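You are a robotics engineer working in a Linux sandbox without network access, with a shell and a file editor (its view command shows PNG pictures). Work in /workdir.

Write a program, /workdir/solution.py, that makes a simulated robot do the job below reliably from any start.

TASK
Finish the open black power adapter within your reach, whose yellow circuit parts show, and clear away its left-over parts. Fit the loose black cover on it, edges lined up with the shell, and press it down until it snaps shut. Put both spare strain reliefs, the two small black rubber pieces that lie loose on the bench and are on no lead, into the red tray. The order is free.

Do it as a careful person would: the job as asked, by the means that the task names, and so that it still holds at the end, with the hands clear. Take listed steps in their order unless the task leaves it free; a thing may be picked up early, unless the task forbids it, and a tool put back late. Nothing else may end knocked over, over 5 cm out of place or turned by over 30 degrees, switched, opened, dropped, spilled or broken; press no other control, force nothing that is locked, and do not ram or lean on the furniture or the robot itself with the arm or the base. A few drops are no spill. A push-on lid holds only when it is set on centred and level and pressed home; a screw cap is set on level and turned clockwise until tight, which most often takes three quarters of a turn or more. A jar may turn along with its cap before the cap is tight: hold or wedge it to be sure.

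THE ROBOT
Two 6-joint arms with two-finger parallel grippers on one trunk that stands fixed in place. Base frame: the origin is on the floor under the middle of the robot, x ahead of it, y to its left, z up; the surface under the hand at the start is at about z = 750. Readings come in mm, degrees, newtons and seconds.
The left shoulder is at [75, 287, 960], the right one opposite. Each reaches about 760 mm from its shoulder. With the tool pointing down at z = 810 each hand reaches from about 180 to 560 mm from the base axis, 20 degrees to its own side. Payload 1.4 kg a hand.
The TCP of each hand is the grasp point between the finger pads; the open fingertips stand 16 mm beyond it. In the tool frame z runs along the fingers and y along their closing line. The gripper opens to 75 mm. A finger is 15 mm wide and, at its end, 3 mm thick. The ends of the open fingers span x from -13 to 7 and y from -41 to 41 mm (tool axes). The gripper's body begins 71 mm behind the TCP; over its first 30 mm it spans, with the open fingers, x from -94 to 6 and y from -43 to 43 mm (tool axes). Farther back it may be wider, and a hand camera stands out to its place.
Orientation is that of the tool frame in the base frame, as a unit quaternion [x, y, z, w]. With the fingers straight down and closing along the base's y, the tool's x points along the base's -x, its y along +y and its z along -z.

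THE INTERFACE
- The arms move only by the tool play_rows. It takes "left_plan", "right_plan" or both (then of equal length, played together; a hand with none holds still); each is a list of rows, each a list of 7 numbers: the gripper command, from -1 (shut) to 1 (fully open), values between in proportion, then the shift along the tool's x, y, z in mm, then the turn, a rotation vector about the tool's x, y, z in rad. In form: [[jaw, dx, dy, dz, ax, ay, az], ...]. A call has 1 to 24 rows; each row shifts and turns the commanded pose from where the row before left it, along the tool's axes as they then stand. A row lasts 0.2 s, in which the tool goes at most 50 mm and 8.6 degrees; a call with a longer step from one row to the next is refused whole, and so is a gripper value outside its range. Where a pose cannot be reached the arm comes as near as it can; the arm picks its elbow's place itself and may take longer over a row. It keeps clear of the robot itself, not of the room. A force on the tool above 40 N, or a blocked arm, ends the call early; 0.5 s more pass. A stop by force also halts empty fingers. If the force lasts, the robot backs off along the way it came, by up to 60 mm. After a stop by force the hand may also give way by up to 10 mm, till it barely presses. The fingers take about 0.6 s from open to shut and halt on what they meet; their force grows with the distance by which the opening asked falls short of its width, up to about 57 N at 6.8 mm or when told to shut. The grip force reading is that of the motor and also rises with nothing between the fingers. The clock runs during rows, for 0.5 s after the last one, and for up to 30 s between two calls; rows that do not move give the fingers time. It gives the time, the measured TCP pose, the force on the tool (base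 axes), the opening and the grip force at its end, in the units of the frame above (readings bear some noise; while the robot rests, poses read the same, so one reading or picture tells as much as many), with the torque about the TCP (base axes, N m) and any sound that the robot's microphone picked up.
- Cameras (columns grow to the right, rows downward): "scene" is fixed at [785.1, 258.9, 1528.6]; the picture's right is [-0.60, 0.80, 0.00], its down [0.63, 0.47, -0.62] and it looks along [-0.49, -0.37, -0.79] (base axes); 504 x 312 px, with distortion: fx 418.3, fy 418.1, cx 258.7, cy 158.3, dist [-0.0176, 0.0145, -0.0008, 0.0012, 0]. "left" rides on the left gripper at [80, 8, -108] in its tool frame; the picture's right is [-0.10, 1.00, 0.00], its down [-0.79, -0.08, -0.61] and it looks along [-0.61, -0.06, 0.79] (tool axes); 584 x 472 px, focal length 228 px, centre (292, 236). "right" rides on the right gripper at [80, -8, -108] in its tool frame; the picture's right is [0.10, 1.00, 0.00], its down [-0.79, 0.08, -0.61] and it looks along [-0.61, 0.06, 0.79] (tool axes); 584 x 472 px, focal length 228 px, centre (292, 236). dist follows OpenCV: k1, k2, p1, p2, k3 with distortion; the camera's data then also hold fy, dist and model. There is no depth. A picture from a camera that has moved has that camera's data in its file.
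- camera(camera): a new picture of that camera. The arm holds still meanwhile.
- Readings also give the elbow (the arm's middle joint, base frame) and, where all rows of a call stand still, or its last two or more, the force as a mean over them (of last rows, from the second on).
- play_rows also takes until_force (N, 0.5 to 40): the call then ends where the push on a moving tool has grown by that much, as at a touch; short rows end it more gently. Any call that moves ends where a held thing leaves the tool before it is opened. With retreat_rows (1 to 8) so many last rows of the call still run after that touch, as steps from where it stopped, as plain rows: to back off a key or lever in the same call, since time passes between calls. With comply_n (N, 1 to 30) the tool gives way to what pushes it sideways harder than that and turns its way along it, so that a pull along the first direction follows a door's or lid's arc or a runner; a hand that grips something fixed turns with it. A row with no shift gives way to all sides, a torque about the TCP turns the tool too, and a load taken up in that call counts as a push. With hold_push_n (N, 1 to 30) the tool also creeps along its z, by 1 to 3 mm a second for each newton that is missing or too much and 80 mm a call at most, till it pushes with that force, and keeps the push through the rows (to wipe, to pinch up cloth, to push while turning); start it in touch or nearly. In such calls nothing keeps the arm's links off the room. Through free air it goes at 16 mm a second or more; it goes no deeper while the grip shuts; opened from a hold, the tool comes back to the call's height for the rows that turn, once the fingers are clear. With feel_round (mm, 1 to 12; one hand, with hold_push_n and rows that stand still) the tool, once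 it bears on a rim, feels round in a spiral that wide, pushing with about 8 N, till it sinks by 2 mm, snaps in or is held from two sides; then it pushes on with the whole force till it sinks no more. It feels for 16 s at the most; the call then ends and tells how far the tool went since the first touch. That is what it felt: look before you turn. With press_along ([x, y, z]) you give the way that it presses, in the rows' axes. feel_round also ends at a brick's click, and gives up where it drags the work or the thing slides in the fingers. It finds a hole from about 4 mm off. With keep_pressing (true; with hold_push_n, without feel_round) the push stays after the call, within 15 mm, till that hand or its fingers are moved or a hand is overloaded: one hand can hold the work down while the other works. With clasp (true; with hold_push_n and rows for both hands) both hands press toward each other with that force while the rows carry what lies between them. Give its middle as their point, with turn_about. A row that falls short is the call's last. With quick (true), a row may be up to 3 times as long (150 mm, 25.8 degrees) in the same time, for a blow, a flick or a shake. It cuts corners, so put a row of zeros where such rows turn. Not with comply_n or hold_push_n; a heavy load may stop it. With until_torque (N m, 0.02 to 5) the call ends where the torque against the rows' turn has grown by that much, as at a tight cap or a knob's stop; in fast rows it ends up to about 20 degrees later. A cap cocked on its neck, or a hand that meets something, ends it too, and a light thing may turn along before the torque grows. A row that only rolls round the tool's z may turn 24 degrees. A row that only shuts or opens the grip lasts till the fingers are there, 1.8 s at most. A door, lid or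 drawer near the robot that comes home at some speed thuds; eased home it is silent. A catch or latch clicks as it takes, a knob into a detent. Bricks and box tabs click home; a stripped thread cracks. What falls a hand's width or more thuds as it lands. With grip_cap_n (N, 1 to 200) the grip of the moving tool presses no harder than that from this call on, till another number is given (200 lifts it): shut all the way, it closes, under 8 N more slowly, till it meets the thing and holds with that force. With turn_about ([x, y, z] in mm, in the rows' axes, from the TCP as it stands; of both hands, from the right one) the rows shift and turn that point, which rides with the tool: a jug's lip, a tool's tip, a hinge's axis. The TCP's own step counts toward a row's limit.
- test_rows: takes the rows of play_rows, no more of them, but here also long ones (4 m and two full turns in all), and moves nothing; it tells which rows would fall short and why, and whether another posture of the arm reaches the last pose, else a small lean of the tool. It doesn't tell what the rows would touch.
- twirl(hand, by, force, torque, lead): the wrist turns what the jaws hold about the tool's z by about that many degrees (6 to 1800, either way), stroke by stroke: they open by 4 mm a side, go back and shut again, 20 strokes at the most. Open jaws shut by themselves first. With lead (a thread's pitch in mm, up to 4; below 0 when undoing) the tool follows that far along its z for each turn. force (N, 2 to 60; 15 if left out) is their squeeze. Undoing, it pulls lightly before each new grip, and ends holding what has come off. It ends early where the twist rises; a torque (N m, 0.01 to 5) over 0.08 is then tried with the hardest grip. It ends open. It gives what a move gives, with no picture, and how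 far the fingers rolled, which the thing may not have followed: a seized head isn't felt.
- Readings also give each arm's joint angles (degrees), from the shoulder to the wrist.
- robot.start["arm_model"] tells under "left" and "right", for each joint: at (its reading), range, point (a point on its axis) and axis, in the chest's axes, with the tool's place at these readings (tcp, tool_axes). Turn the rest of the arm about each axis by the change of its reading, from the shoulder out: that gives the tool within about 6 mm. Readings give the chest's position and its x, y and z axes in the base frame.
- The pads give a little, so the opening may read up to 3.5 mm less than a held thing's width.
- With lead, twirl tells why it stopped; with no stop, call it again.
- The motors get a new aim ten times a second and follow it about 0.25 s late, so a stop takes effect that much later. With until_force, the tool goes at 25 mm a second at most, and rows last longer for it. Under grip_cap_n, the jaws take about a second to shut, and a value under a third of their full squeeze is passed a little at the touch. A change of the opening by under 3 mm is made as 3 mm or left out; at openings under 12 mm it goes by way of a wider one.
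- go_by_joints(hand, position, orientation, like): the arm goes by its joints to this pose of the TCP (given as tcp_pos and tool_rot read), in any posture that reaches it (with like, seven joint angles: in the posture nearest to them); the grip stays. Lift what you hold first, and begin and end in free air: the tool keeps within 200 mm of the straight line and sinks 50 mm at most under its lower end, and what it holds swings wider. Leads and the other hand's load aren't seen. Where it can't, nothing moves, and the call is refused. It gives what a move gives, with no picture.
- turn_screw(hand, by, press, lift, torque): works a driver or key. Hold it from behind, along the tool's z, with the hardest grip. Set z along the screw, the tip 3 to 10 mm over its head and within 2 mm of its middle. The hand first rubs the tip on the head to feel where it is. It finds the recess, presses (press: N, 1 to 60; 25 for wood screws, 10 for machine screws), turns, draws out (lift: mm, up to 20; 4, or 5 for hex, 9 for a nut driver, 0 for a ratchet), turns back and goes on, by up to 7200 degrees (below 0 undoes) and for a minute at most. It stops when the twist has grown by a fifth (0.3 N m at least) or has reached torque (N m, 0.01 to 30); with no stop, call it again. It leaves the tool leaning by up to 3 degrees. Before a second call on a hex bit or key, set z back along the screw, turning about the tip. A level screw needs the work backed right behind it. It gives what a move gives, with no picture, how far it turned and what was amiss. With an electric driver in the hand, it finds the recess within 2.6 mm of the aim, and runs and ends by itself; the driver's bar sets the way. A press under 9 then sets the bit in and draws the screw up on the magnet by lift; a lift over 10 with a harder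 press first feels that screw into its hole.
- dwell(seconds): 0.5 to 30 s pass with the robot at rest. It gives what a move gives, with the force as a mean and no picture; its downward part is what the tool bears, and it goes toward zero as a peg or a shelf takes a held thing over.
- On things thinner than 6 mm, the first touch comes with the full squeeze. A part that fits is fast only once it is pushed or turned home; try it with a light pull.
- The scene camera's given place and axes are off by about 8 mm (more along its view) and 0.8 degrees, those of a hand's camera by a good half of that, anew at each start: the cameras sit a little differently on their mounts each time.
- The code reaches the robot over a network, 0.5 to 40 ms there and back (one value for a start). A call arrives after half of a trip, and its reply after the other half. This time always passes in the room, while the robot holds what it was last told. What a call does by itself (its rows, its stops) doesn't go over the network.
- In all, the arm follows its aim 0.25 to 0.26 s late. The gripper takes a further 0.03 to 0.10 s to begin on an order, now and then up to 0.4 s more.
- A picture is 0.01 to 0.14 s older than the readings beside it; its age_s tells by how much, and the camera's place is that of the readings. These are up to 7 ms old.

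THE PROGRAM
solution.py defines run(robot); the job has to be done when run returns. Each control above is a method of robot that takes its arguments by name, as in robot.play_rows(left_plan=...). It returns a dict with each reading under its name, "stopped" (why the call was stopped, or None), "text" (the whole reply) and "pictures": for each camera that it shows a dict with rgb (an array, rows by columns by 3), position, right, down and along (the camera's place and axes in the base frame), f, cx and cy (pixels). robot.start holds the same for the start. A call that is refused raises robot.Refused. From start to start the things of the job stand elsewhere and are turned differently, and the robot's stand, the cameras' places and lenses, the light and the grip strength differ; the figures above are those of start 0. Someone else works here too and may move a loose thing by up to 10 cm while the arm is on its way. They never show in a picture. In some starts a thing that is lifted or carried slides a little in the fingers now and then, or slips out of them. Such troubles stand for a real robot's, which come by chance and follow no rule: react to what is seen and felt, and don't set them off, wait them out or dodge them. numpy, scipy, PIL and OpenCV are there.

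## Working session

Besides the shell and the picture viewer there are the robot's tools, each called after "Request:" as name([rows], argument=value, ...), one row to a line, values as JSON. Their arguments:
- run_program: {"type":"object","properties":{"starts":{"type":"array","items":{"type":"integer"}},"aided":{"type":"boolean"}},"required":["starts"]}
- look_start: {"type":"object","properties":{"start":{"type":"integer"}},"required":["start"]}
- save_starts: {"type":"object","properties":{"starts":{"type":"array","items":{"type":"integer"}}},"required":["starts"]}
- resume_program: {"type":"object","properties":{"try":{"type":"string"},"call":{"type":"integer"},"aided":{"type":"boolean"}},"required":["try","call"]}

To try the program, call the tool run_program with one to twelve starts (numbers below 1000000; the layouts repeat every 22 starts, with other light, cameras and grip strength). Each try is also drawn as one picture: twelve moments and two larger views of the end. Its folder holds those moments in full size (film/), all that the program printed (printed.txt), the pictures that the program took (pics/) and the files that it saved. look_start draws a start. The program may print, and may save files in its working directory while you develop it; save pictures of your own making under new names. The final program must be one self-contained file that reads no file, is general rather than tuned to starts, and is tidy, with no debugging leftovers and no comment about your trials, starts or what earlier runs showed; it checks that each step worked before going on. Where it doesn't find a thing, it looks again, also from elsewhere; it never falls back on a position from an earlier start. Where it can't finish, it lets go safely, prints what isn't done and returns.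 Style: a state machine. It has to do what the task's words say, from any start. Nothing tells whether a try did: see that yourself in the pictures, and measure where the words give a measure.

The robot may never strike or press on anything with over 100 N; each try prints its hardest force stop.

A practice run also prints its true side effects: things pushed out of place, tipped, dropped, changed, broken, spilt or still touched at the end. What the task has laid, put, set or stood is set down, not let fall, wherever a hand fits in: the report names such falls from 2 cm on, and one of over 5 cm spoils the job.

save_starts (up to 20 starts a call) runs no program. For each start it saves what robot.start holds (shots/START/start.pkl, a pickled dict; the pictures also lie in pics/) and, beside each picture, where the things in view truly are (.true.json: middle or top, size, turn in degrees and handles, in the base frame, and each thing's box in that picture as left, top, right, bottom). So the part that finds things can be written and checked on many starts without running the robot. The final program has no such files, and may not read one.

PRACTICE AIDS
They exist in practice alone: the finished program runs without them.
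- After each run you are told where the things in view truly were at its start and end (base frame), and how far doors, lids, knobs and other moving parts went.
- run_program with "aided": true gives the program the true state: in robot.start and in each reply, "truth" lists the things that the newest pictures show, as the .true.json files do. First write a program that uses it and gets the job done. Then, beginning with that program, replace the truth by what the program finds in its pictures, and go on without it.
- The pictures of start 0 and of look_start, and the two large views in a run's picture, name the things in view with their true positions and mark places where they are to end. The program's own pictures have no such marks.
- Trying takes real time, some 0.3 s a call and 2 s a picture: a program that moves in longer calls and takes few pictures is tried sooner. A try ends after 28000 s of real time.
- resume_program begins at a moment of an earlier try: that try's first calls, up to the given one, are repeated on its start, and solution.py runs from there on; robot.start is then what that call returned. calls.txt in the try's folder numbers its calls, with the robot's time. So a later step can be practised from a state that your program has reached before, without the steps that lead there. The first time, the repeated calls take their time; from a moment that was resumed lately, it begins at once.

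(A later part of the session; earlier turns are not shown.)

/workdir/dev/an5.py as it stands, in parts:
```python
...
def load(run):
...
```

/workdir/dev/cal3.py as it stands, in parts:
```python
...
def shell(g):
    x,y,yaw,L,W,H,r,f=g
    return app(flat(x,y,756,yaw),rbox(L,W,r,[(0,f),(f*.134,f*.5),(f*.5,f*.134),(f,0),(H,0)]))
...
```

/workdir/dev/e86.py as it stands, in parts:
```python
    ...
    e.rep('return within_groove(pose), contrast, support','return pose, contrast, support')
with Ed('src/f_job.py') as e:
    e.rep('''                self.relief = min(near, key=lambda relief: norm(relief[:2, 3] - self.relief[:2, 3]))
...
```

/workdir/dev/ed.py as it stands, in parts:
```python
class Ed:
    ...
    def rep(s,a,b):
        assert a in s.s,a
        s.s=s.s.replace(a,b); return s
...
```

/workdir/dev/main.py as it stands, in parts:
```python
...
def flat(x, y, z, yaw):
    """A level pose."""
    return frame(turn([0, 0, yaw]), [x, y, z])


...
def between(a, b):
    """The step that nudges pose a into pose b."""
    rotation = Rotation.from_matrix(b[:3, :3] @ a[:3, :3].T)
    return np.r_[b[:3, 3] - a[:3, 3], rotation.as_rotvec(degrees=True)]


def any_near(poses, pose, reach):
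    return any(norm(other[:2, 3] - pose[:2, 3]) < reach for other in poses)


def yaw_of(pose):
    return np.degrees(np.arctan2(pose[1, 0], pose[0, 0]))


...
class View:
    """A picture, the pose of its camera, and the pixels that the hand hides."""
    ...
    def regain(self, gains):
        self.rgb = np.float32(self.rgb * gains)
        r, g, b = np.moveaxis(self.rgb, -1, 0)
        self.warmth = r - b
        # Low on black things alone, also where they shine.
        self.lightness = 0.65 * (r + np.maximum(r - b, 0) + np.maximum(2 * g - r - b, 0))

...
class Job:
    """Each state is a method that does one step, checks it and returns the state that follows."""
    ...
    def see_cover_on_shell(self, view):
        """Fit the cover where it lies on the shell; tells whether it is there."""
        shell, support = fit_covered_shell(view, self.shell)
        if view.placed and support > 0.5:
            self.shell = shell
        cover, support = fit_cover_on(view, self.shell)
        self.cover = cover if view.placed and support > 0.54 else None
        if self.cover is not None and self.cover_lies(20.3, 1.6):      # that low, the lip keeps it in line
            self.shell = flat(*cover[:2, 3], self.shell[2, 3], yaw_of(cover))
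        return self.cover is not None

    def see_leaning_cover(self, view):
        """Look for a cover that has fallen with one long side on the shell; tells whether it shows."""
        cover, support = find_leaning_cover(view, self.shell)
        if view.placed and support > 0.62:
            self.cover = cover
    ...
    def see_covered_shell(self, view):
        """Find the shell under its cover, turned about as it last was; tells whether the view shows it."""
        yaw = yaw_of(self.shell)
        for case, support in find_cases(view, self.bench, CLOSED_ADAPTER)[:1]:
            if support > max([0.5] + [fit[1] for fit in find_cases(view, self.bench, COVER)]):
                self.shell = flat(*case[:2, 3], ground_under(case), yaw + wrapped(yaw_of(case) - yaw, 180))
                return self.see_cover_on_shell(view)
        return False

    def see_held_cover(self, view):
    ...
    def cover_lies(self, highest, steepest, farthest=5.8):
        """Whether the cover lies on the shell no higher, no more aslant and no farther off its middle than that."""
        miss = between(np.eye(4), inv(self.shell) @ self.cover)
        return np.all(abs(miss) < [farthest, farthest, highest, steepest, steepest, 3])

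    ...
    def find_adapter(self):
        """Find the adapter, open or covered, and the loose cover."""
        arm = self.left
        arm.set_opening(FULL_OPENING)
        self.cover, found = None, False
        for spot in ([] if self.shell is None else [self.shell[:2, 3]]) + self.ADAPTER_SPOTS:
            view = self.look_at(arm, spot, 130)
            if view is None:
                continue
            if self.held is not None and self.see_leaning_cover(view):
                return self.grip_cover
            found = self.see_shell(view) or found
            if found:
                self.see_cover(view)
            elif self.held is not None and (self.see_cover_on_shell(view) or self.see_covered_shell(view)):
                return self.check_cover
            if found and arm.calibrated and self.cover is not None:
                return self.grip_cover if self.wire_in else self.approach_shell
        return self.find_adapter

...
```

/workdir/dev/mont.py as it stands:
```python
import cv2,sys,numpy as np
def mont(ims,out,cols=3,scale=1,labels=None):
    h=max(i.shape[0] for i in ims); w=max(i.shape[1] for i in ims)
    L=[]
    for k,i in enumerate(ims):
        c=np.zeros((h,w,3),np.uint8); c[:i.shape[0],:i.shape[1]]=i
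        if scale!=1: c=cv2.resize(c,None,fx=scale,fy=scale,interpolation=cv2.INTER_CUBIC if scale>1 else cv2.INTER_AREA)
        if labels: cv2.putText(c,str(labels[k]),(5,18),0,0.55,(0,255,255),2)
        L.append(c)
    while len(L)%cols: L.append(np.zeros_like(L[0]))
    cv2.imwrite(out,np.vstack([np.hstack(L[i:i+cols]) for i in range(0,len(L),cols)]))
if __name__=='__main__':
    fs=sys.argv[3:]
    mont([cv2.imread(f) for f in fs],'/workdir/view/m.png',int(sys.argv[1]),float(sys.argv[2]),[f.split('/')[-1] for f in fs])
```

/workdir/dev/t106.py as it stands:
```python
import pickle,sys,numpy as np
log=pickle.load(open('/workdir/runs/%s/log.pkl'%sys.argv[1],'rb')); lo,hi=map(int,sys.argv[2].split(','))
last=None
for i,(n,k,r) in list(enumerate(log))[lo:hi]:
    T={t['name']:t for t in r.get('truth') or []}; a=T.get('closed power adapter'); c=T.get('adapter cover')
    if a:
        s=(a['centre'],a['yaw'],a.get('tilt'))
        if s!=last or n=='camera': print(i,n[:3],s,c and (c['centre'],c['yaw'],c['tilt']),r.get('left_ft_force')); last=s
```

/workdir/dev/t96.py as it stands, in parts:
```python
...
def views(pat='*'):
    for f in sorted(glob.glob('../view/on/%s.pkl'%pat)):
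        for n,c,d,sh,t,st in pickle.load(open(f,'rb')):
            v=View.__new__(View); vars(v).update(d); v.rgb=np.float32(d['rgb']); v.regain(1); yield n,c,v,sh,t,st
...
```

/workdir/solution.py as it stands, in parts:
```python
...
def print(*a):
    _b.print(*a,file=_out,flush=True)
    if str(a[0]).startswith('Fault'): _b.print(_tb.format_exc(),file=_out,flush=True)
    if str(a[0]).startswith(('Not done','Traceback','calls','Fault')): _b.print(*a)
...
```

```bash
cd /workdir; cat src/c_arm.py
```

```text
# ---------------------------------------------------------------- the arms

TRAVEL_Z = 860.0      # the hand clears everything on the bench at this height


class Arm:
    """One arm with its hand and camera. Poses given to it are true poses in the bench frame."""

    JOINTS = [0, 1, 3, 4, 5, 6]
    FRICTION = np.array([0.2, 1.15, 0.6, 0.55, 0.25, 0.4])   # how far the aim leads each joint before it slips
    LEVER = np.array([9.0, 9.0, 5.0, 4.0, 3.0, 1.2])         # mm at the hand per degree
    STIFFNESS = np.radians([80.0, 80, 80, 10, 10, 10])       # N m per degree
    PARKED = {"left": np.array([-40.0, 0, 98, 82, 90, 0]), "right": np.array([8.0, 5, 95, 80, 90, 8])}
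    LEAST_BEND, GOOD_BEND = 38.0, 65.0                       # of the elbow: the straighter the arm, the more it jerks

    def __init__(self, robot, side):
        self.robot, self.side = robot, side
        start = robot.start
        model = start["arm_model"][side]
        self.zero, self.limits, self.pivots, self.axes = (
            np.array(model[key], float)[self.JOINTS] for key in ("at", "range", "point", "axis"))
        self.axes /= norm(self.axes, axis=1)[:, None]
        self.zero_tool = frame(Rotation.from_matrix(np.transpose(model["tool_axes"])).as_matrix(), model["tcp"])
        self.chest = frame(Rotation.from_matrix(np.transpose(start["chest axes"])).as_matrix(),
                           start["chest position"])
        self.from_base = np.eye(4)
        self.error = np.zeros(6)          # from the pose that is read to the true one
        self.placed = False               # whether a picture has told that error yet
        self.overrating = 0.0             # how much too high the pictures put the hand
        self.jaw = 1.0
        self.sounds = []                  # what was heard while this arm moved
        self.note(start)
        self.aim = self.joints.copy()     # the joint angles that the motors are told
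        self.remainder = np.eye(4)        # what the rows, which go in tenths of a mm, have missed that aim by
        self.nominal_mount = inv(self.read_pose) @ View(start["pictures"][side]).pose
        self.mount, self.calibrated = self.nominal_mount, False
        self.gains = white_balance(start["pictures"][side])

    # Kinematics

    def forward(self, joints):
        """The pose that is read at these joint angles, and its slopes by them."""
        link = self.from_base @ self.chest
        pivots, axes = np.zeros((6, 3)), np.zeros((6, 3))
        for k, rotation in enumerate(turn(self.axes * (joints - self.zero)[:, None])):
            pivots[k], axes[k] = apply(link, self.pivots[k]), link[:3, :3] @ self.axes[k]
            link = link @ frame(rotation, self.pivots[k] - rotation @ self.pivots[k])
        pose = link @ self.zero_tool
        return pose, np.vstack([np.radians(np.cross(axes, pose[:3, 3] - pivots)).T, axes.T])

    def inverse(self, pose, joints):
        """Joint angles near the given ones at which that pose is read, and what is left over."""
        weight = np.array([1, 1, 1, 3, 3, 3.0])
        for _ in range(25):
            reached, slopes = self.forward(joints)
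            miss, slopes = between(reached, pose) * weight, slopes * weight[:, None]
            if norm(miss) < 0.02:
                break
            step = np.linalg.solve(slopes.T @ slopes + 0.005 * np.eye(6), slopes.T @ miss)
            joints = np.clip(joints + step * min(1, 25 / max(abs(step).max(), 1e-9)), *self.limits.T)
            joints[2] = max(joints[2], 16.0)
        return joints, norm(miss)

    def to_read(self, pose):
        return nudged(pose, -self.error)

    def joints_for(self, pose):
        """Joint angles for a true pose, or None where it is out of reach."""
        joints, miss = self.inverse(self.to_read(pose), np.array([30.0, 50, 60, 50, 90, 0]))
        margin = np.minimum(joints - self.limits[:, 0], self.limits[:, 1] - joints).min()
        return joints if miss < 0.3 and joints[2] > self.LEAST_BEND - 8 and margin > 3 else None

    def bend(self, pose):
        joints = self.joints_for(pose)
        return 0.0 if joints is None else joints[2]

    def way_to(self, spot):
        """From the shoulder to a spot, as seen from above."""
        return np.asarray(spot)[:2] - apply(self.from_base @ self.chest, self.pivots[0])[:2]

    def heading(self, spot):
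        """The yaw at which the arm points at a spot."""
        return np.degrees(np.arctan2(*self.way_to(spot)[::-1]))

    def easiest(self, leans, poses_at):
        """The first lean at whose poses the elbow is well bent, else the best one; None if all are out of reach."""
        bends = {}
        for lean in leans:
            bends[lean] = min(map(self.bend, poses_at(lean)))
            if bends[lean] > self.GOOD_BEND:
                break
        lean = max(bends, key=bends.get)
        return lean if bends[lean] > self.LEAST_BEND else None

    def lean_for(self, places, leans):
        """The easiest lean with which the fingertips reach all the places, or None."""
        return self.easiest(leans, lambda lean: [tip_at(place, lean) for place in places])

    def vantage(self, spot, distance):
        """A pose at which the fingers point at the spot from that far, or None."""
        def pose_at(lean):
            return backed(frame(pointing(self.heading(spot), lean), spot), distance)

        lean = self.easiest(range(0, 41, 4), lambda lean: [pose_at(lean)])
        return None if lean is None else pose_at(lean)

    # Readings

    def note(self, reply):
        self.reply = reply
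        joints = np.array(reply[self.side + "_joint angles"], float)[self.JOINTS]
        pose, slopes = self.forward(joints)
        # The angles are read in tenths of a degree; the tool's position is read more finely.
        rest = apply(self.from_base, reply[self.side + "_tcp_pos"]) - pose[:3, 3]
        self.joints = joints + np.linalg.pinv(slopes[:3]) @ rest
        self.read_pose = self.forward(self.joints)[0]
        self.opening = reply[self.side + "_width"]
        self.force = self.from_base[:3, :3] @ reply[self.side + "_ft_force"]

    def use_bench(self, bench):
        self.from_base = inv(bench)
        self.note(self.reply)

    @property
    def pose(self):
        return nudged(self.read_pose, self.error)

    @property
    def strain(self):
        """How far the aim leads each joint, as a share of what its friction bears."""
        return (self.aim - self.joints) / self.FRICTION

    @property
    def clearance(self):
        """How high over the bench the lower fingertip is."""
        tips = apply(self.pose, box([6], (-self.opening / 2, self.opening / 2), [TIP_Z]))
        return np.min(tips[:, 2] - surface_height(tips[:, 0]))

    @property
    def holding(self):
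        """Whether something keeps the fingers from shutting."""
        return self.jaw == -1 and self.opening > 2.5

    # Motion

    def play(self, path, still=0, **options):
        """Send the aim through these joint angles; tells whether the arm went the whole way."""
        rows, last = [], self.forward(self.aim)[0] @ self.remainder
        for joints in path:
            start, way = last, between(last, self.forward(joints)[0])
            count = int(max(norm(way[:3]) / 48, norm(way[3:]) / 8.4)) + 1
            for k in range(count):
                step = inv(last) @ nudged(start, way * (k + 1) / count)
                shift, spin = step[:3, 3].round(1), Rotation.from_matrix(step[:3, :3]).as_rotvec().round(4)
                rows.append([self.jaw, *shift.tolist(), *spin.tolist()])
                last = last @ frame(turn(np.degrees(spin)), shift)
        rows += [[self.jaw] + [0.0] * 6] * still
        for first in range(0, len(rows), 24):
            reply = self.robot.play_rows(**{self.side + "_plan": rows[first:first + 24]}, **options)
            self.note(reply)
            self.sounds += [sound for sound in ("snap", "pop") if sound in str(reply.get("heard"))]
            if reply["stopped"] or "out of reach" in reply["text"]:
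                self.aim = self.joints.copy()
                self.anchor()
                return False
        if len(path):
            self.aim, self.remainder = path[-1], inv(self.forward(path[-1])[0]) @ last
        return True

    def path_to(self, goal, pace, straight=True):
        """Joint angles, a row apart, from the present aim to the goal."""
        start, end = self.forward(self.aim)[0], self.forward(goal)[0]
        way = between(start, end)
        swing = 0 if straight else np.max(abs(goal - self.aim) * self.LEVER)
        count = int(max(norm(way[:3]), swing, norm(way[3:]) * 5) / pace) + 1
        path = []
        for share in np.arange(1, count) / count:
            joints = self.aim + share * (goal - self.aim)
            path.append(self.inverse(nudged(start, share * way), joints)[0] if straight else joints)
        return path + [goal]

    def drive(self, goal, pace, straight=True):
        """Go to these joint angles, aiming each past its goal by what friction will hold it back."""
        return self.play(self.path_to(goal + 0.7 * np.sign(goal - self.joints) * self.FRICTION, pace, straight))

    def move(self, pose, pace=20.0):
        """Go to the pose along a straight line, if it is within reach."""
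        goal, miss = self.inverse(self.to_read(pose), self.joints)
        return miss < 1 and self.drive(goal, pace)

    def travel(self, pose, pace=35.0):
        """Go to the pose by the joints, at a safe height."""
        goal = None if pose is None else self.joints_for(pose)
        if goal is None or not self.rise_clear():
            return False
        above = self.inverse(self.to_read(raised(pose, max(TRAVEL_Z - pose[2, 3], 0))), goal)[0]
        return self.drive(above, pace, straight=False) and (pose[2, 3] >= TRAVEL_Z or self.move(pose))

    def rise(self, height, pace=15.0):
        """Go straight up, or by the shoulder alone where the arm is too stretched for that."""
        if self.joints_for(raised(self.pose, height)) is not None:
            return self.move(raised(self.pose, height), pace)
        return self.drive(self.joints + np.eye(6)[1] * height / self.forward(self.joints)[1][2, 1], pace, False)

    def rise_clear(self):
        return self.pose[2, 3] > TRAVEL_Z - 10 or self.rise(TRAVEL_Z - self.pose[2, 3])

    def park(self):
        """Lift the hand and swing it out of the other arm's way."""
        self.rise_clear()
        return self.drive(self.PARKED[self.side], 45.0, straight=False)

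    def anchor(self):
        """Give the motors their present aim anew, outright: rows only ever shift it."""
        pose, self.remainder = inv(self.from_base) @ self.forward(self.aim)[0], np.eye(4)
        with suppress(self.robot.Refused):      # the motors then keep the aim that they have
            self.note(self.robot.go_by_joints(hand=self.side, position=pose[:3, 3].tolist(),
                                              orientation=Rotation.from_matrix(pose[:3, :3]).as_quat().tolist(),
                                              like=np.insert(self.aim, 2, 0).tolist()))

    def relax(self):
        """Aim at where the arm stands, so that friction alone holds it."""
        return self.play([self.joints])

    def edge_toward(self, pose, slack, in_step=False):
        """Wind up a little the aim of each joint that has to move.

        In step, the joints keep the hand on a straight way. Else the shoulder, which jerks most, moves only if it must.
        """
        slopes, miss = self.forward(self.joints)[1] / slack[:, None], between(self.pose, pose) / slack
        for shoulder in (0.1,) if in_step else (1e4, 0.1):
            wanted = np.linalg.solve(slopes.T @ slopes + np.diag([0.1, shoulder, 0.1, 0.1, 0.1, 0.1]), slopes.T @ miss)
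            if abs(miss - slopes @ wanted).max() < 0.7:
                break
        way, wanted = np.sign(wanted), abs(wanted) / self.FRICTION
        gain = 0.3 / max(0.43, *wanted[1:4]) if in_step else 0.7
        wound = way * (np.maximum(way * self.strain, 0.4) + np.minimum(gain * wanted, 0.3))
        return self.play([self.joints + self.FRICTION * np.where(wanted > 0.15, wound, 0.5 * self.strain)])

    def creep(self, pose, slack, angle=0.8):
        """Come to rest at the pose, within the slack along x, y and z; back off upward from anything in the way."""
        slack, strained = np.r_[slack, angle, angle, 0.75 * angle], 0
        for _ in range(40):
            if np.all(abs(between(self.pose, pose)) < slack):
                self.play([], still=1)
                if np.all(abs(between(self.pose, pose)) < 1.2 * slack):
                    return True
            elif not self.edge_toward(pose, slack):
                break
            strained = strained + 1 if abs(self.strain[1:4]).max() > 2.5 else 0
            if strained > 2:
                self.rise(6)
                break
        return False

    def feel_down(self, pose):
        """Sink toward the pose until the hand bears on something, and rest there; tells whether it does."""
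        aim = np.inf
        for _ in range(80):
            height = self.pose[2, 3] - pose[2, 3]
            aim = np.clip(aim - 0.5, height - 9, height - 3.5)      # it sinks on while the hand is held up
            if height < 0 or not self.edge_toward(raised(pose, aim), np.ones(6), in_step=True):
                break
            if self.force[2] > 5:
                return self.relax()
        self.relax()
        return False

    def push(self, force, joints):
        """From these joint angles, aim each joint as far ahead as it takes to push down with that force."""
        pose, slopes = self.forward(joints)
        way = np.r_[0.4 * pose[:2, 2], -1]       # a little along the fingers, where the arm is stiffer
        torques = force * way @ slopes[:3] / np.radians(1) / 1000
        return self.play(self.path_to(joints + torques / self.STIFFNESS, 8.0, straight=False), still=2)

    def drag(self, shift):
        """With the fingertips on a thing, draw it along the bench."""
        touch = self.read_pose
        for share in np.linspace(0, 1, 5):
            if not self.push(8, self.inverse(nudged(touch, share * np.r_[shift, 0, 0, 0, 0]), self.joints)[0]):
                break
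        self.relax()

    def set_down(self, pose):
        """Lower the small thing between the fingertips till it rests, and let go of it."""
        self.move(raised(pose, 20), 12)
        self.feel_down(raised(pose, 3))
        self.set_opening(self.opening + 12)
        self.rise(70)

    def set_opening(self, opening, **options):
        self.jaw = float(np.clip(2 * opening / FULL_OPENING - 1, -1, 1))
        return self.play([], still=3, **options)

    # Sight

    def view_of(self, picture):
        view = View(picture, self.gains)
        read_pose, view.pose = self.from_base @ view.pose, self.mount
        pinched = [box((-22, 18), (-14, 14), (0, 24))] if self.holding and self.opening < 30 else []
        for part in hand_parts(self.opening) + pinched:
            view.hidden |= view.silhouette(part, 3 if self.calibrated else 12)
        view.pose = read_pose
        return view

    def place(self, view):
        """Place a view by the bench's edges, and learn from it how far the readings are off."""
        near, wide = np.array([3, 0, 3, 1, 1, 1.0]), np.array([12, 0, 9, 3, 3, 3.0])
        guess = raised(self.pose, self.overrating)
        fits = [fit_bench(view, guess, self.mount, near)] if self.placed else []
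        for spread in (near * 1.5, wide):
            if not fits or max(share for _, share in fits) < 0.55:
                fits.append(fit_bench(view, align_bench(view, guess, self.mount, spread), self.mount, spread))
        doubt = 0.04 * self.placed       # the error's angles change little from pose to pose
        tool, share = max(fits, key=lambda fit: fit[1] - doubt * norm(between(self.pose, fit[0])[3:]))
        view.placed = share > 0.35
        if view.placed:
            self.error, self.placed = between(self.read_pose, raised(tool, -self.overrating)), True
        view.pose = self.pose @ self.mount
        view.balance()
        return view

    def calibrate(self, views):
        """Find how the camera sits on the hand, from views taken with the fingers fully open."""
        mount, support = fit_mount(views, self.nominal_mount, FULL_OPENING)
        if support > 0.6:
            self.mount, self.calibrated = mount, True

    def gauge(self):
        """With a fingertip on the bench, learn how much too high the pictures put the hand; tells whether it could."""
        if not self.look().placed or abs(self.clearance) > 5.5:
            return False
        self.overrating += self.clearance
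        self.error[2] -= self.clearance
        return True

    def look(self):
        return self.place(self.view_of(self.robot.camera(camera=self.side)["pictures"][self.side]))
```

```bash
cd /workdir; ls runs | tail -8; cat dev/tr.sh; d=$(ls -d runs/*108*366* | head -1); echo $d; grep -n "lift_cover_off" -A14 $d/printed.txt | cut -c1-200 | head -50
```

```text
106_start364
106_start365
107_start364
108_start364
108_start366
108_start367
108_start368
108_start369
#!/bin/bash
# short trace
cut -c1-${W:-150} /workdir/runs/$1/trace.txt | awk '/below True/{l=$0; n++; next} /^  no (shell|cover)/{m++; next} {if(l!=""){print l " (" n ")"; l=""; n=0} if(m){print "  (" m " misses)"; m=0} print}' | grep -v "^  shell (\|^  mount" | head -${2:-70}
runs/108_start366
```

```bash
cd /workdir; grep -n "lift_cover_off" -B3 -A10 runs/108_start366/trace.txt | cut -c1-220 | head -60; cat dev/trace.py | head -80
```

```text
35-  #145 on shell [ 2.   2.2 19.4 -3.5 -2.2  1.9] truth [-0.7  0.7 21.5] yaw 0 tilt 4 | adapter [489.0, -57.0] -133 0
36-  grip 57.3
37-  seeming [ -18.1 -121.   755.     0.     0.     0.3]
38:== lift_cover_off #164
39-  feel True tip z 791.1
40-== square_cover #198
41-  grip 57.5
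42-  #225 on shell [ 0.   0.  17.7 -1.   0.9  0. ] truth [-0.   0.  19.5] yaw 0 tilt 2 | adapter [488.0, -58.0] -133 0
43-== press_cover #225
44-  feel True tip z 793.0
45-   #261 play_rows: heard: snap
46-== check_cover #264
47-  #265 on shell [ 2.5  0.9 16.4  1.9 -0.6 -0.7] truth [ 0.   0.  18.5] yaw 0 tilt 0 | adapter [488.0, -58.0] -135 0
48-calls 269 pictures 29

# ---- development only
import os as _os
def P(p): return np.r_[p[:3,3], Rotation.from_matrix(p[:3,:3]).as_rotvec(degrees=True)]
def F(p): return '(%.1f %.1f %.1f y%.1f)' % (*p[:3,3], yaw_of(p)) if p is not None else None
def _truth(job):
    for n,k,r in job.robot.log[::-1]:
        if r.get('truth'): return r['truth']
    return []
def _wire(job):
    T=_truth(job); a=[u for u in T if u['name']=='closed power adapter']
    for t in T:
        if t['name']=='output wire' and a:
            return np.int32(apply(inv(flat(*a[0]['centre'][:2], 756, a[0]['yaw'] + 90)), t['corners']).round()).tolist()
_last={}
def _wrap(cls,name,show):
    f=getattr(cls,name)
    def g(self,*a,**k):
        r=f(self,*a,**k); t=show(self,r,*a)
        if t: print(t)
        return r
    g.__name__=name; setattr(cls,name,g)
def _state(name):
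    f=getattr(Job,name)
    def g(self):
        print('== %s #%d' % (name,len(self.robot.log)-1))
        _pickle.dump((name,{k:v for k,v in vars(self).items() if k not in('robot','left','right','views','ground','working')}|{'_w':self.working.side},[{k:v for k,v in vars(a).items() if k!='robot'} for a in self.arms]),open('state%d.pkl'%(len(self.robot.log)-1),'wb'))
        return f(self)
    g.__name__=name; setattr(Job,name,g)
for _n in 'find_adapter approach_shell gauge_height tuck_wire slide_cover grip_cover line_up_cover check_seat seat_cover lay_cover_aside lift_cover_off square_cover press_cover check_cover check_tray find_relief grip_relief place_relief drag_cover set_relief_aside'.split():
    if hasattr(Job,_n): _state(_n)
_VIEWS=[]
def _keep(self,v):
    v.tool,v.opening,v.side,v.call=self.pose,self.opening,self.side,len(self.robot.log)-1
    d={k:x for k,x in vars(v).items() if k not in('warmth','lightness')}; d['rgb']=np.float16(v.rgb); _VIEWS.append(d); _last['view']=d
    return None if v.placed else '  unplaced #%d'%v.call
_wrap(Arm,'look',_keep)
_wrap(Arm,'calibrate',lambda s,r,v:'  mount %s %s'%(s.calibrated,between(s.nominal_mount,s.mount)[:3]))
_wrap(Arm,'gauge',lambda s,r:'  gauge %s %.1f'%(r,s.overrating))
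_wrap(Arm,'creep',lambda s,r,p,*a:None if r else '  creep failed %s F%.1f'%(between(s.pose,p),s.force[2]))
_wrap(Arm,'feel_down',lambda s,r,*a:'  feel %s tip z %.1f'%(r,apply(s.pose,[6,0,16])[2]))
_wrap(Arm,'set_opening',lambda s,r,w:'  grip %.1f'%s.opening if w==0 and s.opening>1 else None)
def _shell(s,r,v,*a):
    _last['view']['shell']=s.shell; _last['view']['wire']=_wire(s)
    if not r: return '  no shell #%d'%v.call
    if s.left.pose[2,3]<BOARD_Z+70 and not s.left.holding: return '  shell %s tip %s wire %.2f %s'%(F(s.shell),apply(inv(s.shell)@s.left.pose,[6,-37.5,16]),wire_contrast(v,s.shell),(_wire(s) or ['?'])[0::3])
_wrap(Job,'see_shell',_shell)
_wrap(Job,'see_cover',lambda s,r,v:None if r else '  no cover #%d'%v.call)
def _on(s,r,v):
    _last['view']['shell']=s.shell
    if r: _last['view']['held']=inv(s.left.pose)@s.cover
    return '  #%d on shell %s truth %s'%(v.call,P(inv(s.shell)@s.cover) if r else None,true_rel(s))
_wrap(Job,'see_cover_on_shell',_on)
_wrap(Job,'see_leaning_cover',lambda s,r,v:r and '  #%d leaning %s truth %s'%(v.call,P(inv(s.shell)@s.cover),true_rel(s)))
_wrap(Job,'follow_cover',lambda s,r,v:'  #%d follow %s %s truth %s'%(v.call,r,P(inv(s.shell)@s.cover),true_rel(s)))
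def _held(s,r,v):
    _last['view']['shell']=s.shell; _last['view']['held']=s.held
    return '  #%d below %s rel %s shell %s'%(v.call,r,P(inv(s.shell)@s.left.pose@s.held),F(s.shell))
_wrap(Job,'see_shell_below',_held)
def _held2(s,r,v):
    _last['view']['shell']=s.shell; _last['view']['held']=s.held
    return None if r else '  #%d held not seen'%v.call
_wrap(Job,'see_held_cover',_held2)
def true_rel(job):
    T={t['name']:t for t in _truth(job)}; a=T.get('closed power adapter'); k=T.get('adapter cover')
    if not (a and k): return None
    return '%s yaw %d tilt %d | adapter %s %d %d'%(apply(inv(flat(*a['centre'][:2],765.5,a['yaw']+90)),k['centre']),k['yaw']-a['yaw'],k['tilt'],a['centre'][:2],a['yaw'],a['tilt'])
def _after(s,r):
    s.robot.camera(camera='left'); return '  after %s'%true_rel(s)

_wrap(Job,'grip_cover',lambda s,r:'  seeming %s'%P(s.shell))
def _tray(s,r,v):
    if 'view' in _last and getattr(v,'call',0): _last['view']['tray']=s.tray
    return None if r else '  no tray'
_wrap(Job,'see_tray',_tray)
_wrap(Job,'look_at_relief',lambda s,r,*a:'  relief %s %s %s'%(r,F(s.relief),s.working.side))
_wrap(Job,'follow_relief',lambda s,r,v,reach:(_last['view'].update(relief=s.relief,pose=v.pose),None)[1] or ('  #%d bottom %s clear %.1f in hand %s'%(v.call,r,s.working.clearance,apply(inv(flat(*apply(s.working.pose,[6,0,16]),yaw_of(s.working.pose)+180)),s.relief[:3,3])[:2]) if reach==6 else None))
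_pg=plan_grip
def plan_grip(*a):
    g=_pg(*a); print('  plan',g[0] is not None and 'lean %d open %d skew %d'%(tilt_of(g[0]),g[1],wrapped(g[2]-yaw_of(a[2])))); return g
```

```bash
cd /workdir/dev; python3 t106.py 108_start366 160,200 2>&1 | tail -12; sed -n 165,200p ../runs/108_start366/calls.txt | cut -c1-150; sed -n 25,38p ../runs/108_start366/trace.txt | cut -c1-200; grep -n "BOARD_Z\b.*=\|PARTS_HEIGHT.*=" ../src/a_base.py
```

```text
160 pla ([489.0, -57.0, 772.0], -133.0, 0) ([489.0, -56.0, 787.0], -133.0, 4) [4.1, -2.9, 0.1]
164 pla ([488.0, -58.0, 772.0], -133.0, 0) ([488.0, -58.0, 785.0], -133.0, 1) [-0.2, 1.4, 0.0]
173 cam ([488.0, -58.0, 772.0], -133.0, 0) ([488.0, -57.0, 795.0], -133.0, 1) None
165 136.1 s play_rows
166 136.9 s play_rows
167 137.6 s play_rows
168 138.4 s play_rows
169 139.6 s play_rows
170 140.4 s play_rows
171 141.1 s play_rows
172 141.9 s play_rows
173 141.9 s camera
174 142.9 s play_rows
175 143.6 s play_rows
176 144.4 s play_rows
177 145.1 s play_rows
178 145.9 s play_rows
179 146.6 s play_rows
180 147.4 s play_rows
181 148.1 s play_rows
182 148.8 s play_rows
183 149.6 s play_rows
184 150.3 s play_rows
185 151.1 s play_rows
186 151.8 s play_rows
187 152.6 s play_rows
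188 153.3 s play_rows
189 154.1 s play_rows
190 154.8 s play_rows
191 155.6 s play_rows
192 156.3 s play_rows
193 157.1 s play_rows
194 157.8 s play_rows
195 158.6 s play_rows
196 159.3 s play_rows
197 160.7 s play_rows
198 162.2 s play_rows
199 163.4 s play_rows
200 165.7 s play_rows
  #112 below True rel [ 1.2 -0.2 39.8 -0.  -0.5  0. ] shell (-16.3 -115.7 752.7 y1.9)
== seat_cover #112
  #124 below True rel [-0.1  0.9 26.8  0.1 -0.4 -0.2] shell (-16.2 -116.7 752.8 y1.9)
  #129 below True rel [ 0.2  1.  26.6  0.  -0.4  0.1] shell (-16.3 -117.4 752.9 y1.9)
  #132 below True rel [ 0.2  1.  26.6  0.  -0.5  0.1] shell (-16.2 -117.7 752.8 y1.9)
  #135 below True rel [ 0.2  0.9 26.7  0.  -0.4  0. ] shell (-16.2 -118.4 752.7 y2.0)
== check_cover #137
  #138 on shell [ 1.8  1.4 19.8 -3.7 -2.   0.8] truth [-0.7  0.7 21.5] yaw 0 tilt 4 | adapter [489.0, -57.0] -133 0
== grip_cover #138
  #143 on shell [ 1.9  1.9 19.5 -3.1 -2.   1.2] truth [-0.7  0.7 21.5] yaw 0 tilt 4 | adapter [489.0, -57.0] -133 0
  #145 on shell [ 2.   2.2 19.4 -3.5 -2.2  1.9] truth [-0.7  0.7 21.5] yaw 0 tilt 4 | adapter [489.0, -57.0] -133 0
  grip 57.3
  seeming [ -18.1 -121.   755.     0.     0.     0.3]
== lift_cover_off #164
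105:BENCH_Z, BOARD_Z, GROOVE_Z = 750.0, 756.0, 749.0
115:COVER_HEIGHT, SHELL_HEIGHT, PARTS_HEIGHT = 19.0, 17.0, 33.0
```

```bash
cd /workdir; ls runs/108_start366 | head -20; grep -n "def lift_cover_off" -A6 solution.py; python3 - <<'E'
import pickle,glob,numpy as np
f=glob.glob('/workdir/runs/108_start366/*log*.pkl'); print(f)
if f:
    L=pickle.load(open(f[0],'rb'))
    for i in range(160,176):
        n,k,r=L[i]; print(i,n,r.get('left_tcp_pos'),r.get('left_width'),r.get('left_ft_force'))
E
```

```text
calls.txt
film
film.png
log.pkl
pics
printed.txt
solution.py
state11.pkl
state112.pkl
state137.pkl
state138.pkl
state15.pkl
state164.pkl
state198.pkl
state225.pkl
state264.pkl
state33.pkl
state4.pkl
state53.pkl
state55.pkl
1716:    def lift_cover_off(self):
1717-        """Lift the cover off the shell. If it is wedged, so that the shell comes along, set both down again."""
1718-        arm, gripped = self.left, self.left.pose
1719-        arm.creep(raised(gripped, BOARD_Z + 42 - self.cover[2, 3]), [0.7, 0.7, 2])
1720-        if not (arm.holding and shell_hangs(arm.look(), arm.pose @ self.held)):
1721-            return self.lay_cover_aside
1722-        arm.feel_down(raised(gripped, -4))
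['/workdir/runs/108_start366/log.pkl']
160 play_rows [479.1, -62.3, 806.5] 75.0 [4.1, -2.9, 0.1]
161 play_rows [476.0, -59.9, 802.4] 75.0 [-6.0, 4.1, 0.6]
162 play_rows [476.9, -60.5, 803.8] 75.0 [-3.9, 3.2, 0.6]
163 play_rows [477.0, -60.6, 803.9] 75.0 [-3.1, 2.1, -0.1]
164 play_rows [477.5, -61.4, 805.4] 57.3 [-0.2, 1.4, 0.0]
165 play_rows [477.5, -61.6, 807.3] 57.3 [6.1, -3.6, -1.9]
166 play_rows [477.9, -60.6, 807.5] 57.3 [2.9, -1.3, -1.3]
167 play_rows [478.9, -62.2, 810.7] 57.3 [7.8, -5.3, -2.5]
168 play_rows [479.6, -63.0, 814.7] 57.3 [-1.0, 1.7, -2.2]
169 play_rows [478.3, -62.1, 819.5] 56.8 [-0.2, 1.2, -1.9]
170 play_rows [479.6, -62.7, 825.7] 56.8 [7.1, -7.2, -1.8]
171 play_rows [477.5, -61.2, 828.0] 56.8 [5.9, -3.6, -0.3]
172 play_rows [477.5, -61.2, 827.9] 56.8 [5.0, -3.9, -1.3]
173 camera None None None
174 play_rows [476.6, -59.8, 825.6] 56.8 [-8.1, 7.4, 0.0]
175 play_rows [476.3, -60.6, 825.4] 56.8 [-2.7, 3.6, 0.9]
```

```bash
cd /workdir/dev; python3 - <<'E'
from ed import Ed
with Ed('src/f_job.py') as e:
    e.rep('''        self.cover = cover if view.placed and support > 0.54 else None
        if self.cover is not None and self.cover_lies(20.3, 1.6):      # that low, the lip keeps it in line
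            self.shell = flat(*cover[:2, 3], self.shell[2, 3], yaw_of(cover))
        return self.cover is not None
''','''        self.cover = cover if view.placed and support > 0.54 else None
        if self.cover is None:
            return False
        # The lip keeps a low cover in line, and one that hung far over the shell's side would tip.
        _, aside, _, roll, _, _ = between(np.eye(4), inv(self.shell) @ cover)
        if self.cover_lies(20.3, 1.6) or abs(aside) > 9 and abs(roll) < 3:
            self.shell = flat(*cover[:2, 3], self.shell[2, 3], yaw_of(cover))
        return True
''')
E
./build.sh; awk 'length>120' main.py; grep -n "on shell" ../runs/108_start367/trace.txt | cut -c1-170; python3 -m pyflakes ../solution.py 2>&1 | head; tail -5 ../solution.py
```

```text
1984 solution.py
25:  #129 on shell [ 0.   0.  18.9 -0.4 -0.1 -0. ] truth [-0.   0.  19.5] yaw 0 tilt 0 | adapter [524.0, 49.0] -133 0
27:  #134 on shell [ 0.   0.  18.5 -0.1 -0.5 -0. ] truth [-0.   0.  19.5] yaw 0 tilt 0 | adapter [524.0, 49.0] -133 0
28:  #136 on shell [ 0.   0.  19.   0.3  0.1 -0. ] truth [-0.   0.  19.5] yaw 0 tilt 0 | adapter [524.0, 49.0] -133 0
48:  #289 on shell [ 0.7  1.  20.6  0.2 -3.3  0.8] truth [-0.7 -0.7 20.5] yaw 0 tilt 3 | adapter [524.0, 49.0] -133 0
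51:  #311 on shell [ 1.   1.  20.3 -0.1 -3.1  1.3] truth [-0.   0.  20.5] yaw 0 tilt 3 | adapter [523.0, 49.0] -133 0
54:  #360 on shell [ 0.   0.  18.5 -0.1 -0.  -0. ] truth [ 0.   0.  19.5] yaw 0 tilt 0 | adapter [526.0, 47.0] -133 0
57:  #388 on shell [ -1.5 -13.8  18.2  -0.2   0.1   6.8] truth [ 0.   0.  19.5] yaw 0 tilt 0 | adapter [511.0, 41.0] -126 0
60:  #399 on shell [ -2.8 -13.2  20.2   4.6   0.1   6. ] truth [ 0.6 -0.8 21.5] yaw 0 tilt 5 | adapter [510.0, 42.0] -127 0
63:  #410 on shell [ 14.3 -15.9  22.2   5.2   3.1  10.6] truth [ 0.5 -0.9 21.5] yaw 0 tilt 6 | adapter [521.0, 27.0] -121 0
65:  #414 on shell None truth [ 0.5 -0.9 21.5] yaw 0 tilt 6 | adapter [521.0, 27.0] -121 0
69:  #417 on shell [ 14.4 -14.7  22.2   6.4   1.8  12.1] truth [ 0.5 -0.9 21.5] yaw 0 tilt 6 | adapter [521.0, 27.0] -121 0
71:  #418 on shell [ 16.9 -15.   20.    3.2   0.7  12.1] truth [ 0.5 -0.9 21.5] yaw 0 tilt 6 | adapter [521.0, 27.0] -121 0
73:  #422 on shell None truth [ 0.5 -0.9 21.5] yaw 0 tilt 6 | adapter [521.0, 27.0] -121 0
77:  #426 on shell [ 15.1 -14.8  21.9   4.8   1.7  12.1] truth [ 0.5 -0.9 21.5] yaw 0 tilt 6 | adapter [521.0, 27.0] -121 0
79:  #427 on shell [ 16.3 -15.   20.6   3.7   1.   12.1] truth [ 0.5 -0.9 21.5] yaw 0 tilt 6 | adapter [521.0, 27.0] -121 0
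81:  #431 on shell None truth [ 0.5 -0.9 21.5] yaw 0 tilt 6 | adapter [521.0, 27.0] -121 0
85:  #434 on shell [15.6 -8.4 21.3  5.3 -0.5 11.9] truth [ 0.5 -0.9 21.5] yaw 0 tilt 6 | adapter [521.0, 27.0] -121 0
87:  #435 on shell [16.9 -8.6 19.8  5.9 -1.1 11.9] truth [ 0.5 -0.9 21.5] yaw 0 tilt 6 | adapter [521.0, 27.0] -121 0
89:  #439 on shell [ 17.  -12.4  19.4  -0.5  -2.3  11.4] truth [ 0.5 -0.9 21.5] yaw 0 tilt 6 | adapter [521.0, 27.0] -121 0
90:  #441 on shell None truth [ 0.5 -0.9 21.5] yaw 0 tilt 6 | adapter [521.0, 27.0] -121 0
94:  #445 on shell [18.6 -8.6 20.1  3.8  0.5 11.9] truth [ 0.5 -0.9 21.5] yaw 0 tilt 6 | adapter [521.0, 27.0] -121 0
96:  #446 on shell [16.  -8.8 22.4  5.2  1.7 12. ] truth [ 0.5 -0.9 21.5] yaw 0 tilt 6 | adapter [521.0, 27.0] -121 0
98:  #450 on shell [ 17.5 -12.   19.3  -0.1  -2.9  11.5] truth [ 0.5 -0.9 21.5] yaw 0 tilt 6 | adapter [521.0, 27.0] -121 0
99:  #452 on shell None truth [ 0.5 -0.9 21.5] yaw 0 tilt 6 | adapter [521.0, 27.0] -121 0
103:  #456 on shell [17.  -9.  19.6  2.1 -1.8 11.8] truth [ 0.5 -0.9 21.5] yaw 0 tilt 6 | adapter [521.0, 27.0] -121 0
105:  #457 on shell [16.4 -8.5 21.9  6.3  1.6 12.1] truth [ 0.5 -0.9 21.5] yaw 0 tilt 6 | adapter [521.0, 27.0] -121 0
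python3.13: No module named pyflakes
        return self.check_tray


def run(robot):
    Job(robot).run()
```

```bash
cd /workdir/dev; python3 - <<'E'
from ed import Ed
with Ed('src/f_job.py') as e:
    e.rep('''        """Find the shell under its cover, turned about as it last was; tells whether the view shows it."""
        yaw = yaw_of(self.shell)
''','''        """Find the shell under its cover, where it stood or else anywhere; tells whether the view shows it."""
        if self.see_cover_on_shell(view) and any_near([self.shell], self.cover, 12):
            return True
        yaw = yaw_of(self.shell)
''')
    e.rep('''                return self.see_cover_on_shell(view)
        return False
''','''                return self.see_cover_on_shell(view)
        return self.cover is not None
''')
    e.rep('''(self.see_cover_on_shell(view) or self.see_covered_shell(view)):''','''self.see_covered_shell(view):''')
E
./build.sh; grep -n "def any_near" -A4 main.py; cat mkres.py; cat t119.py | head -30; ls ../runs/108_start367 | tr '\n' ' '
```

```text
1986 solution.py
61:def any_near(poses, pose, reach):
62-    return any(norm(other[:2, 3] - pose[:2, 3]) < reach for other in poses)
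63-
64-
65-def yaw_of(pose):
import sys,base64
run,call=sys.argv[1:3]
blob=base64.b64encode(open(f'../runs/{run}/state{call}.pkl','rb').read()).decode()
open('res_tail.py','w').write(open('trace.py').read()+f'''
def _run0(robot):
    import base64
    name,J,A=_pickle.loads(base64.b64decode({blob!r}))
    job=Job.__new__(Job); job.robot=robot; job.slid=False; job.wedgings=0; vars(job).update(J); arms=[]
    for d in A:
        a=Arm.__new__(Arm); vars(a).update(d); a.robot=robot; arms.append(a)
    job.left,job.right=arms; job.working=arms[J['_w']=='right']; job.views={{a:[] for a in arms}}; job.ground=None
    job.MOST_VISITS=8; job.squeezes=min(job.squeezes,3)
    job.work_from(getattr(job,name)); job.withdraw()
''')
from off import *
run=sys.argv[1]; calls=list(map(int,sys.argv[2].split(',')))
ims=[];lab=[]
for d in pickle.load(open(f'../runs/{run}/views.pkl','rb')):
    if d['call'] not in calls: continue
    v=View.__new__(View); vars(v).update(d); v.rgb=np.float32(d['rgb']); v.regain(1)
    im,sl=zoom(v,np.r_[apply(v.shell,box([-66,56],(-38,38),(0,42)))],3,1.8,6)
    if len(sys.argv)<4:
        draw(im,v,SHELL,v.shell,(0,255,0),sc=3)
        if hasattr(v,'held'): draw(im,v,COVER,v.tool@v.held,(255,0,255),sc=3)
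    ims.append(im[sl]); lab.append(str(v.call))
mont(ims,'../view/m.png',4,0.8,lab)
calls.txt film film.png log.pkl pics printed.txt solution.py state11.pkl state110.pkl state128.pkl state129.pkl state15.pkl state155.pkl state176.pkl state196.pkl state200.pkl state204.pkl state206.pkl state233.pkl state243.pkl state288.pkl state289.pkl state311.pkl state34.pkl state359.pkl state360.pkl state388.pkl state399.pkl state4.pkl state410.pkl state414.pkl state417.pkl state418.pkl state422.pkl state426.pkl state427.pkl state431.pkl state434.pkl state435.pkl state441.pkl state445.pkl state446.pkl state452.pkl state456.pkl state70.pkl state72.pkl state96.pkl trace.txt views.pkl 
```

```bash
cd /workdir/dev; cat off.py | head -20; cat > t125.py <<'E'
from off import *
import main as M
run='108_start367'
V={d['call']:d for d in pickle.load(open(f'../runs/{run}/views.pkl','rb'))}
def P(p): return np.r_[p[:3,3], yaw_of(p)].round(1)
for st,call in ((360,388),(414,417),(422,426),(431,434)):
    name,J,A=pickle.load(open(f'../runs/{run}/state{st}.pkl','rb'))
    job=M.Job.__new__(M.Job); vars(job).update(J)
    d=V[call]; v=View.__new__(View); vars(v).update(d); v.rgb=np.float32(d['rgb']); v.regain(1)
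    before=P(job.shell)
    r=job.see_cover_on_shell(v) if call==388 else job.see_covered_shell(v)
    print(call,r,before,'->',P(job.shell),job.cover is not None and between(np.eye(4),inv(job.shell)@job.cover).round(1))
E
python3 t125.py
```

```text
from main import *
import pickle,json,time,sys
from mont import mont
np.set_printoptions(precision=1,suppress=True,linewidth=200)
class R: pass
def true_bench(T):
    B=flat(0,0,0,-45); ad=[t['centre'] for t in T if t['name']=='closed power adapter'][0]
    return flat((apply(inv(B),ad)[0]+16.2)*2**.5,0,0,-45)
def tpose(T,name,B):
    return [np.r_[apply(inv(B),t['centre']),wrapped(t['yaw']+90+45,360),t['tilt']] for t in T if t['name']==name]
def start_views(s):
    r=R(); r.start=pickle.load(open(f'../shots/{s}/start.pkl','rb'))
    arms=[Arm(r,h) for h in ('left','right')]
    T=[t for c in ('scene','left','right') for t in json.load(open(f'../shots/{s}/pics/000_{c}.true.json'))['things']]
    T=list({(t['name'],tuple(t['centre'])):t for t in T}.values())
    B=find_bench(View(r.start['pictures']['scene'],white_balance(r.start['pictures']['scene'])),[a.view_of(r.start['pictures'][a.side]) for a in arms])
    for a in arms: a.use_bench(B)
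    return B,T,[a.place(a.view_of(r.start['pictures'][a.side])) for a in arms]+[scene_view(r.start['pictures']['scene'],B)]
def old_views(run):
    L=pickle.load(open(f'../runs/{run}/log.pkl','rb')); r=R(); r.start=L[0][2]
388 True [-13.8  59.9 755.    2. ] -> [-16.4  41.  755.    2.1] [-2.6  5.  18.1 -0.4  0.   6.8]
417 True [-18.2  59.7 755.    2. ] -> [ -3.6  45.4 756.   13.9] [ 0.7 -0.2 21.   4.1  1.4  0.2]
426 True [-18.2  59.7 755.    2. ] -> [ -3.6  45.3 756.   14. ] [ 0.9 -0.1 20.5  4.6  0.4  0.3]
434 True [-18.2  59.7 755.    2. ] -> [ -3.6  45.8 756.   13.9] [ 0.7 -0.1 20.5  4.8  0.3  0.2]
```

```bash
cd /workdir; cp -r src src_109; cp solution.py dev/clean_109.py; awk 'length>120' solution.py; grep -n "truth\|pickle\|open(" solution.py | head
```

```text
7:The arms' readings are some way off the truth, so every picture is first placed
996:def lies_open(view, shell):
1464:        seen = view.placed and support > 0.45 and lies_open(view, shell)
```

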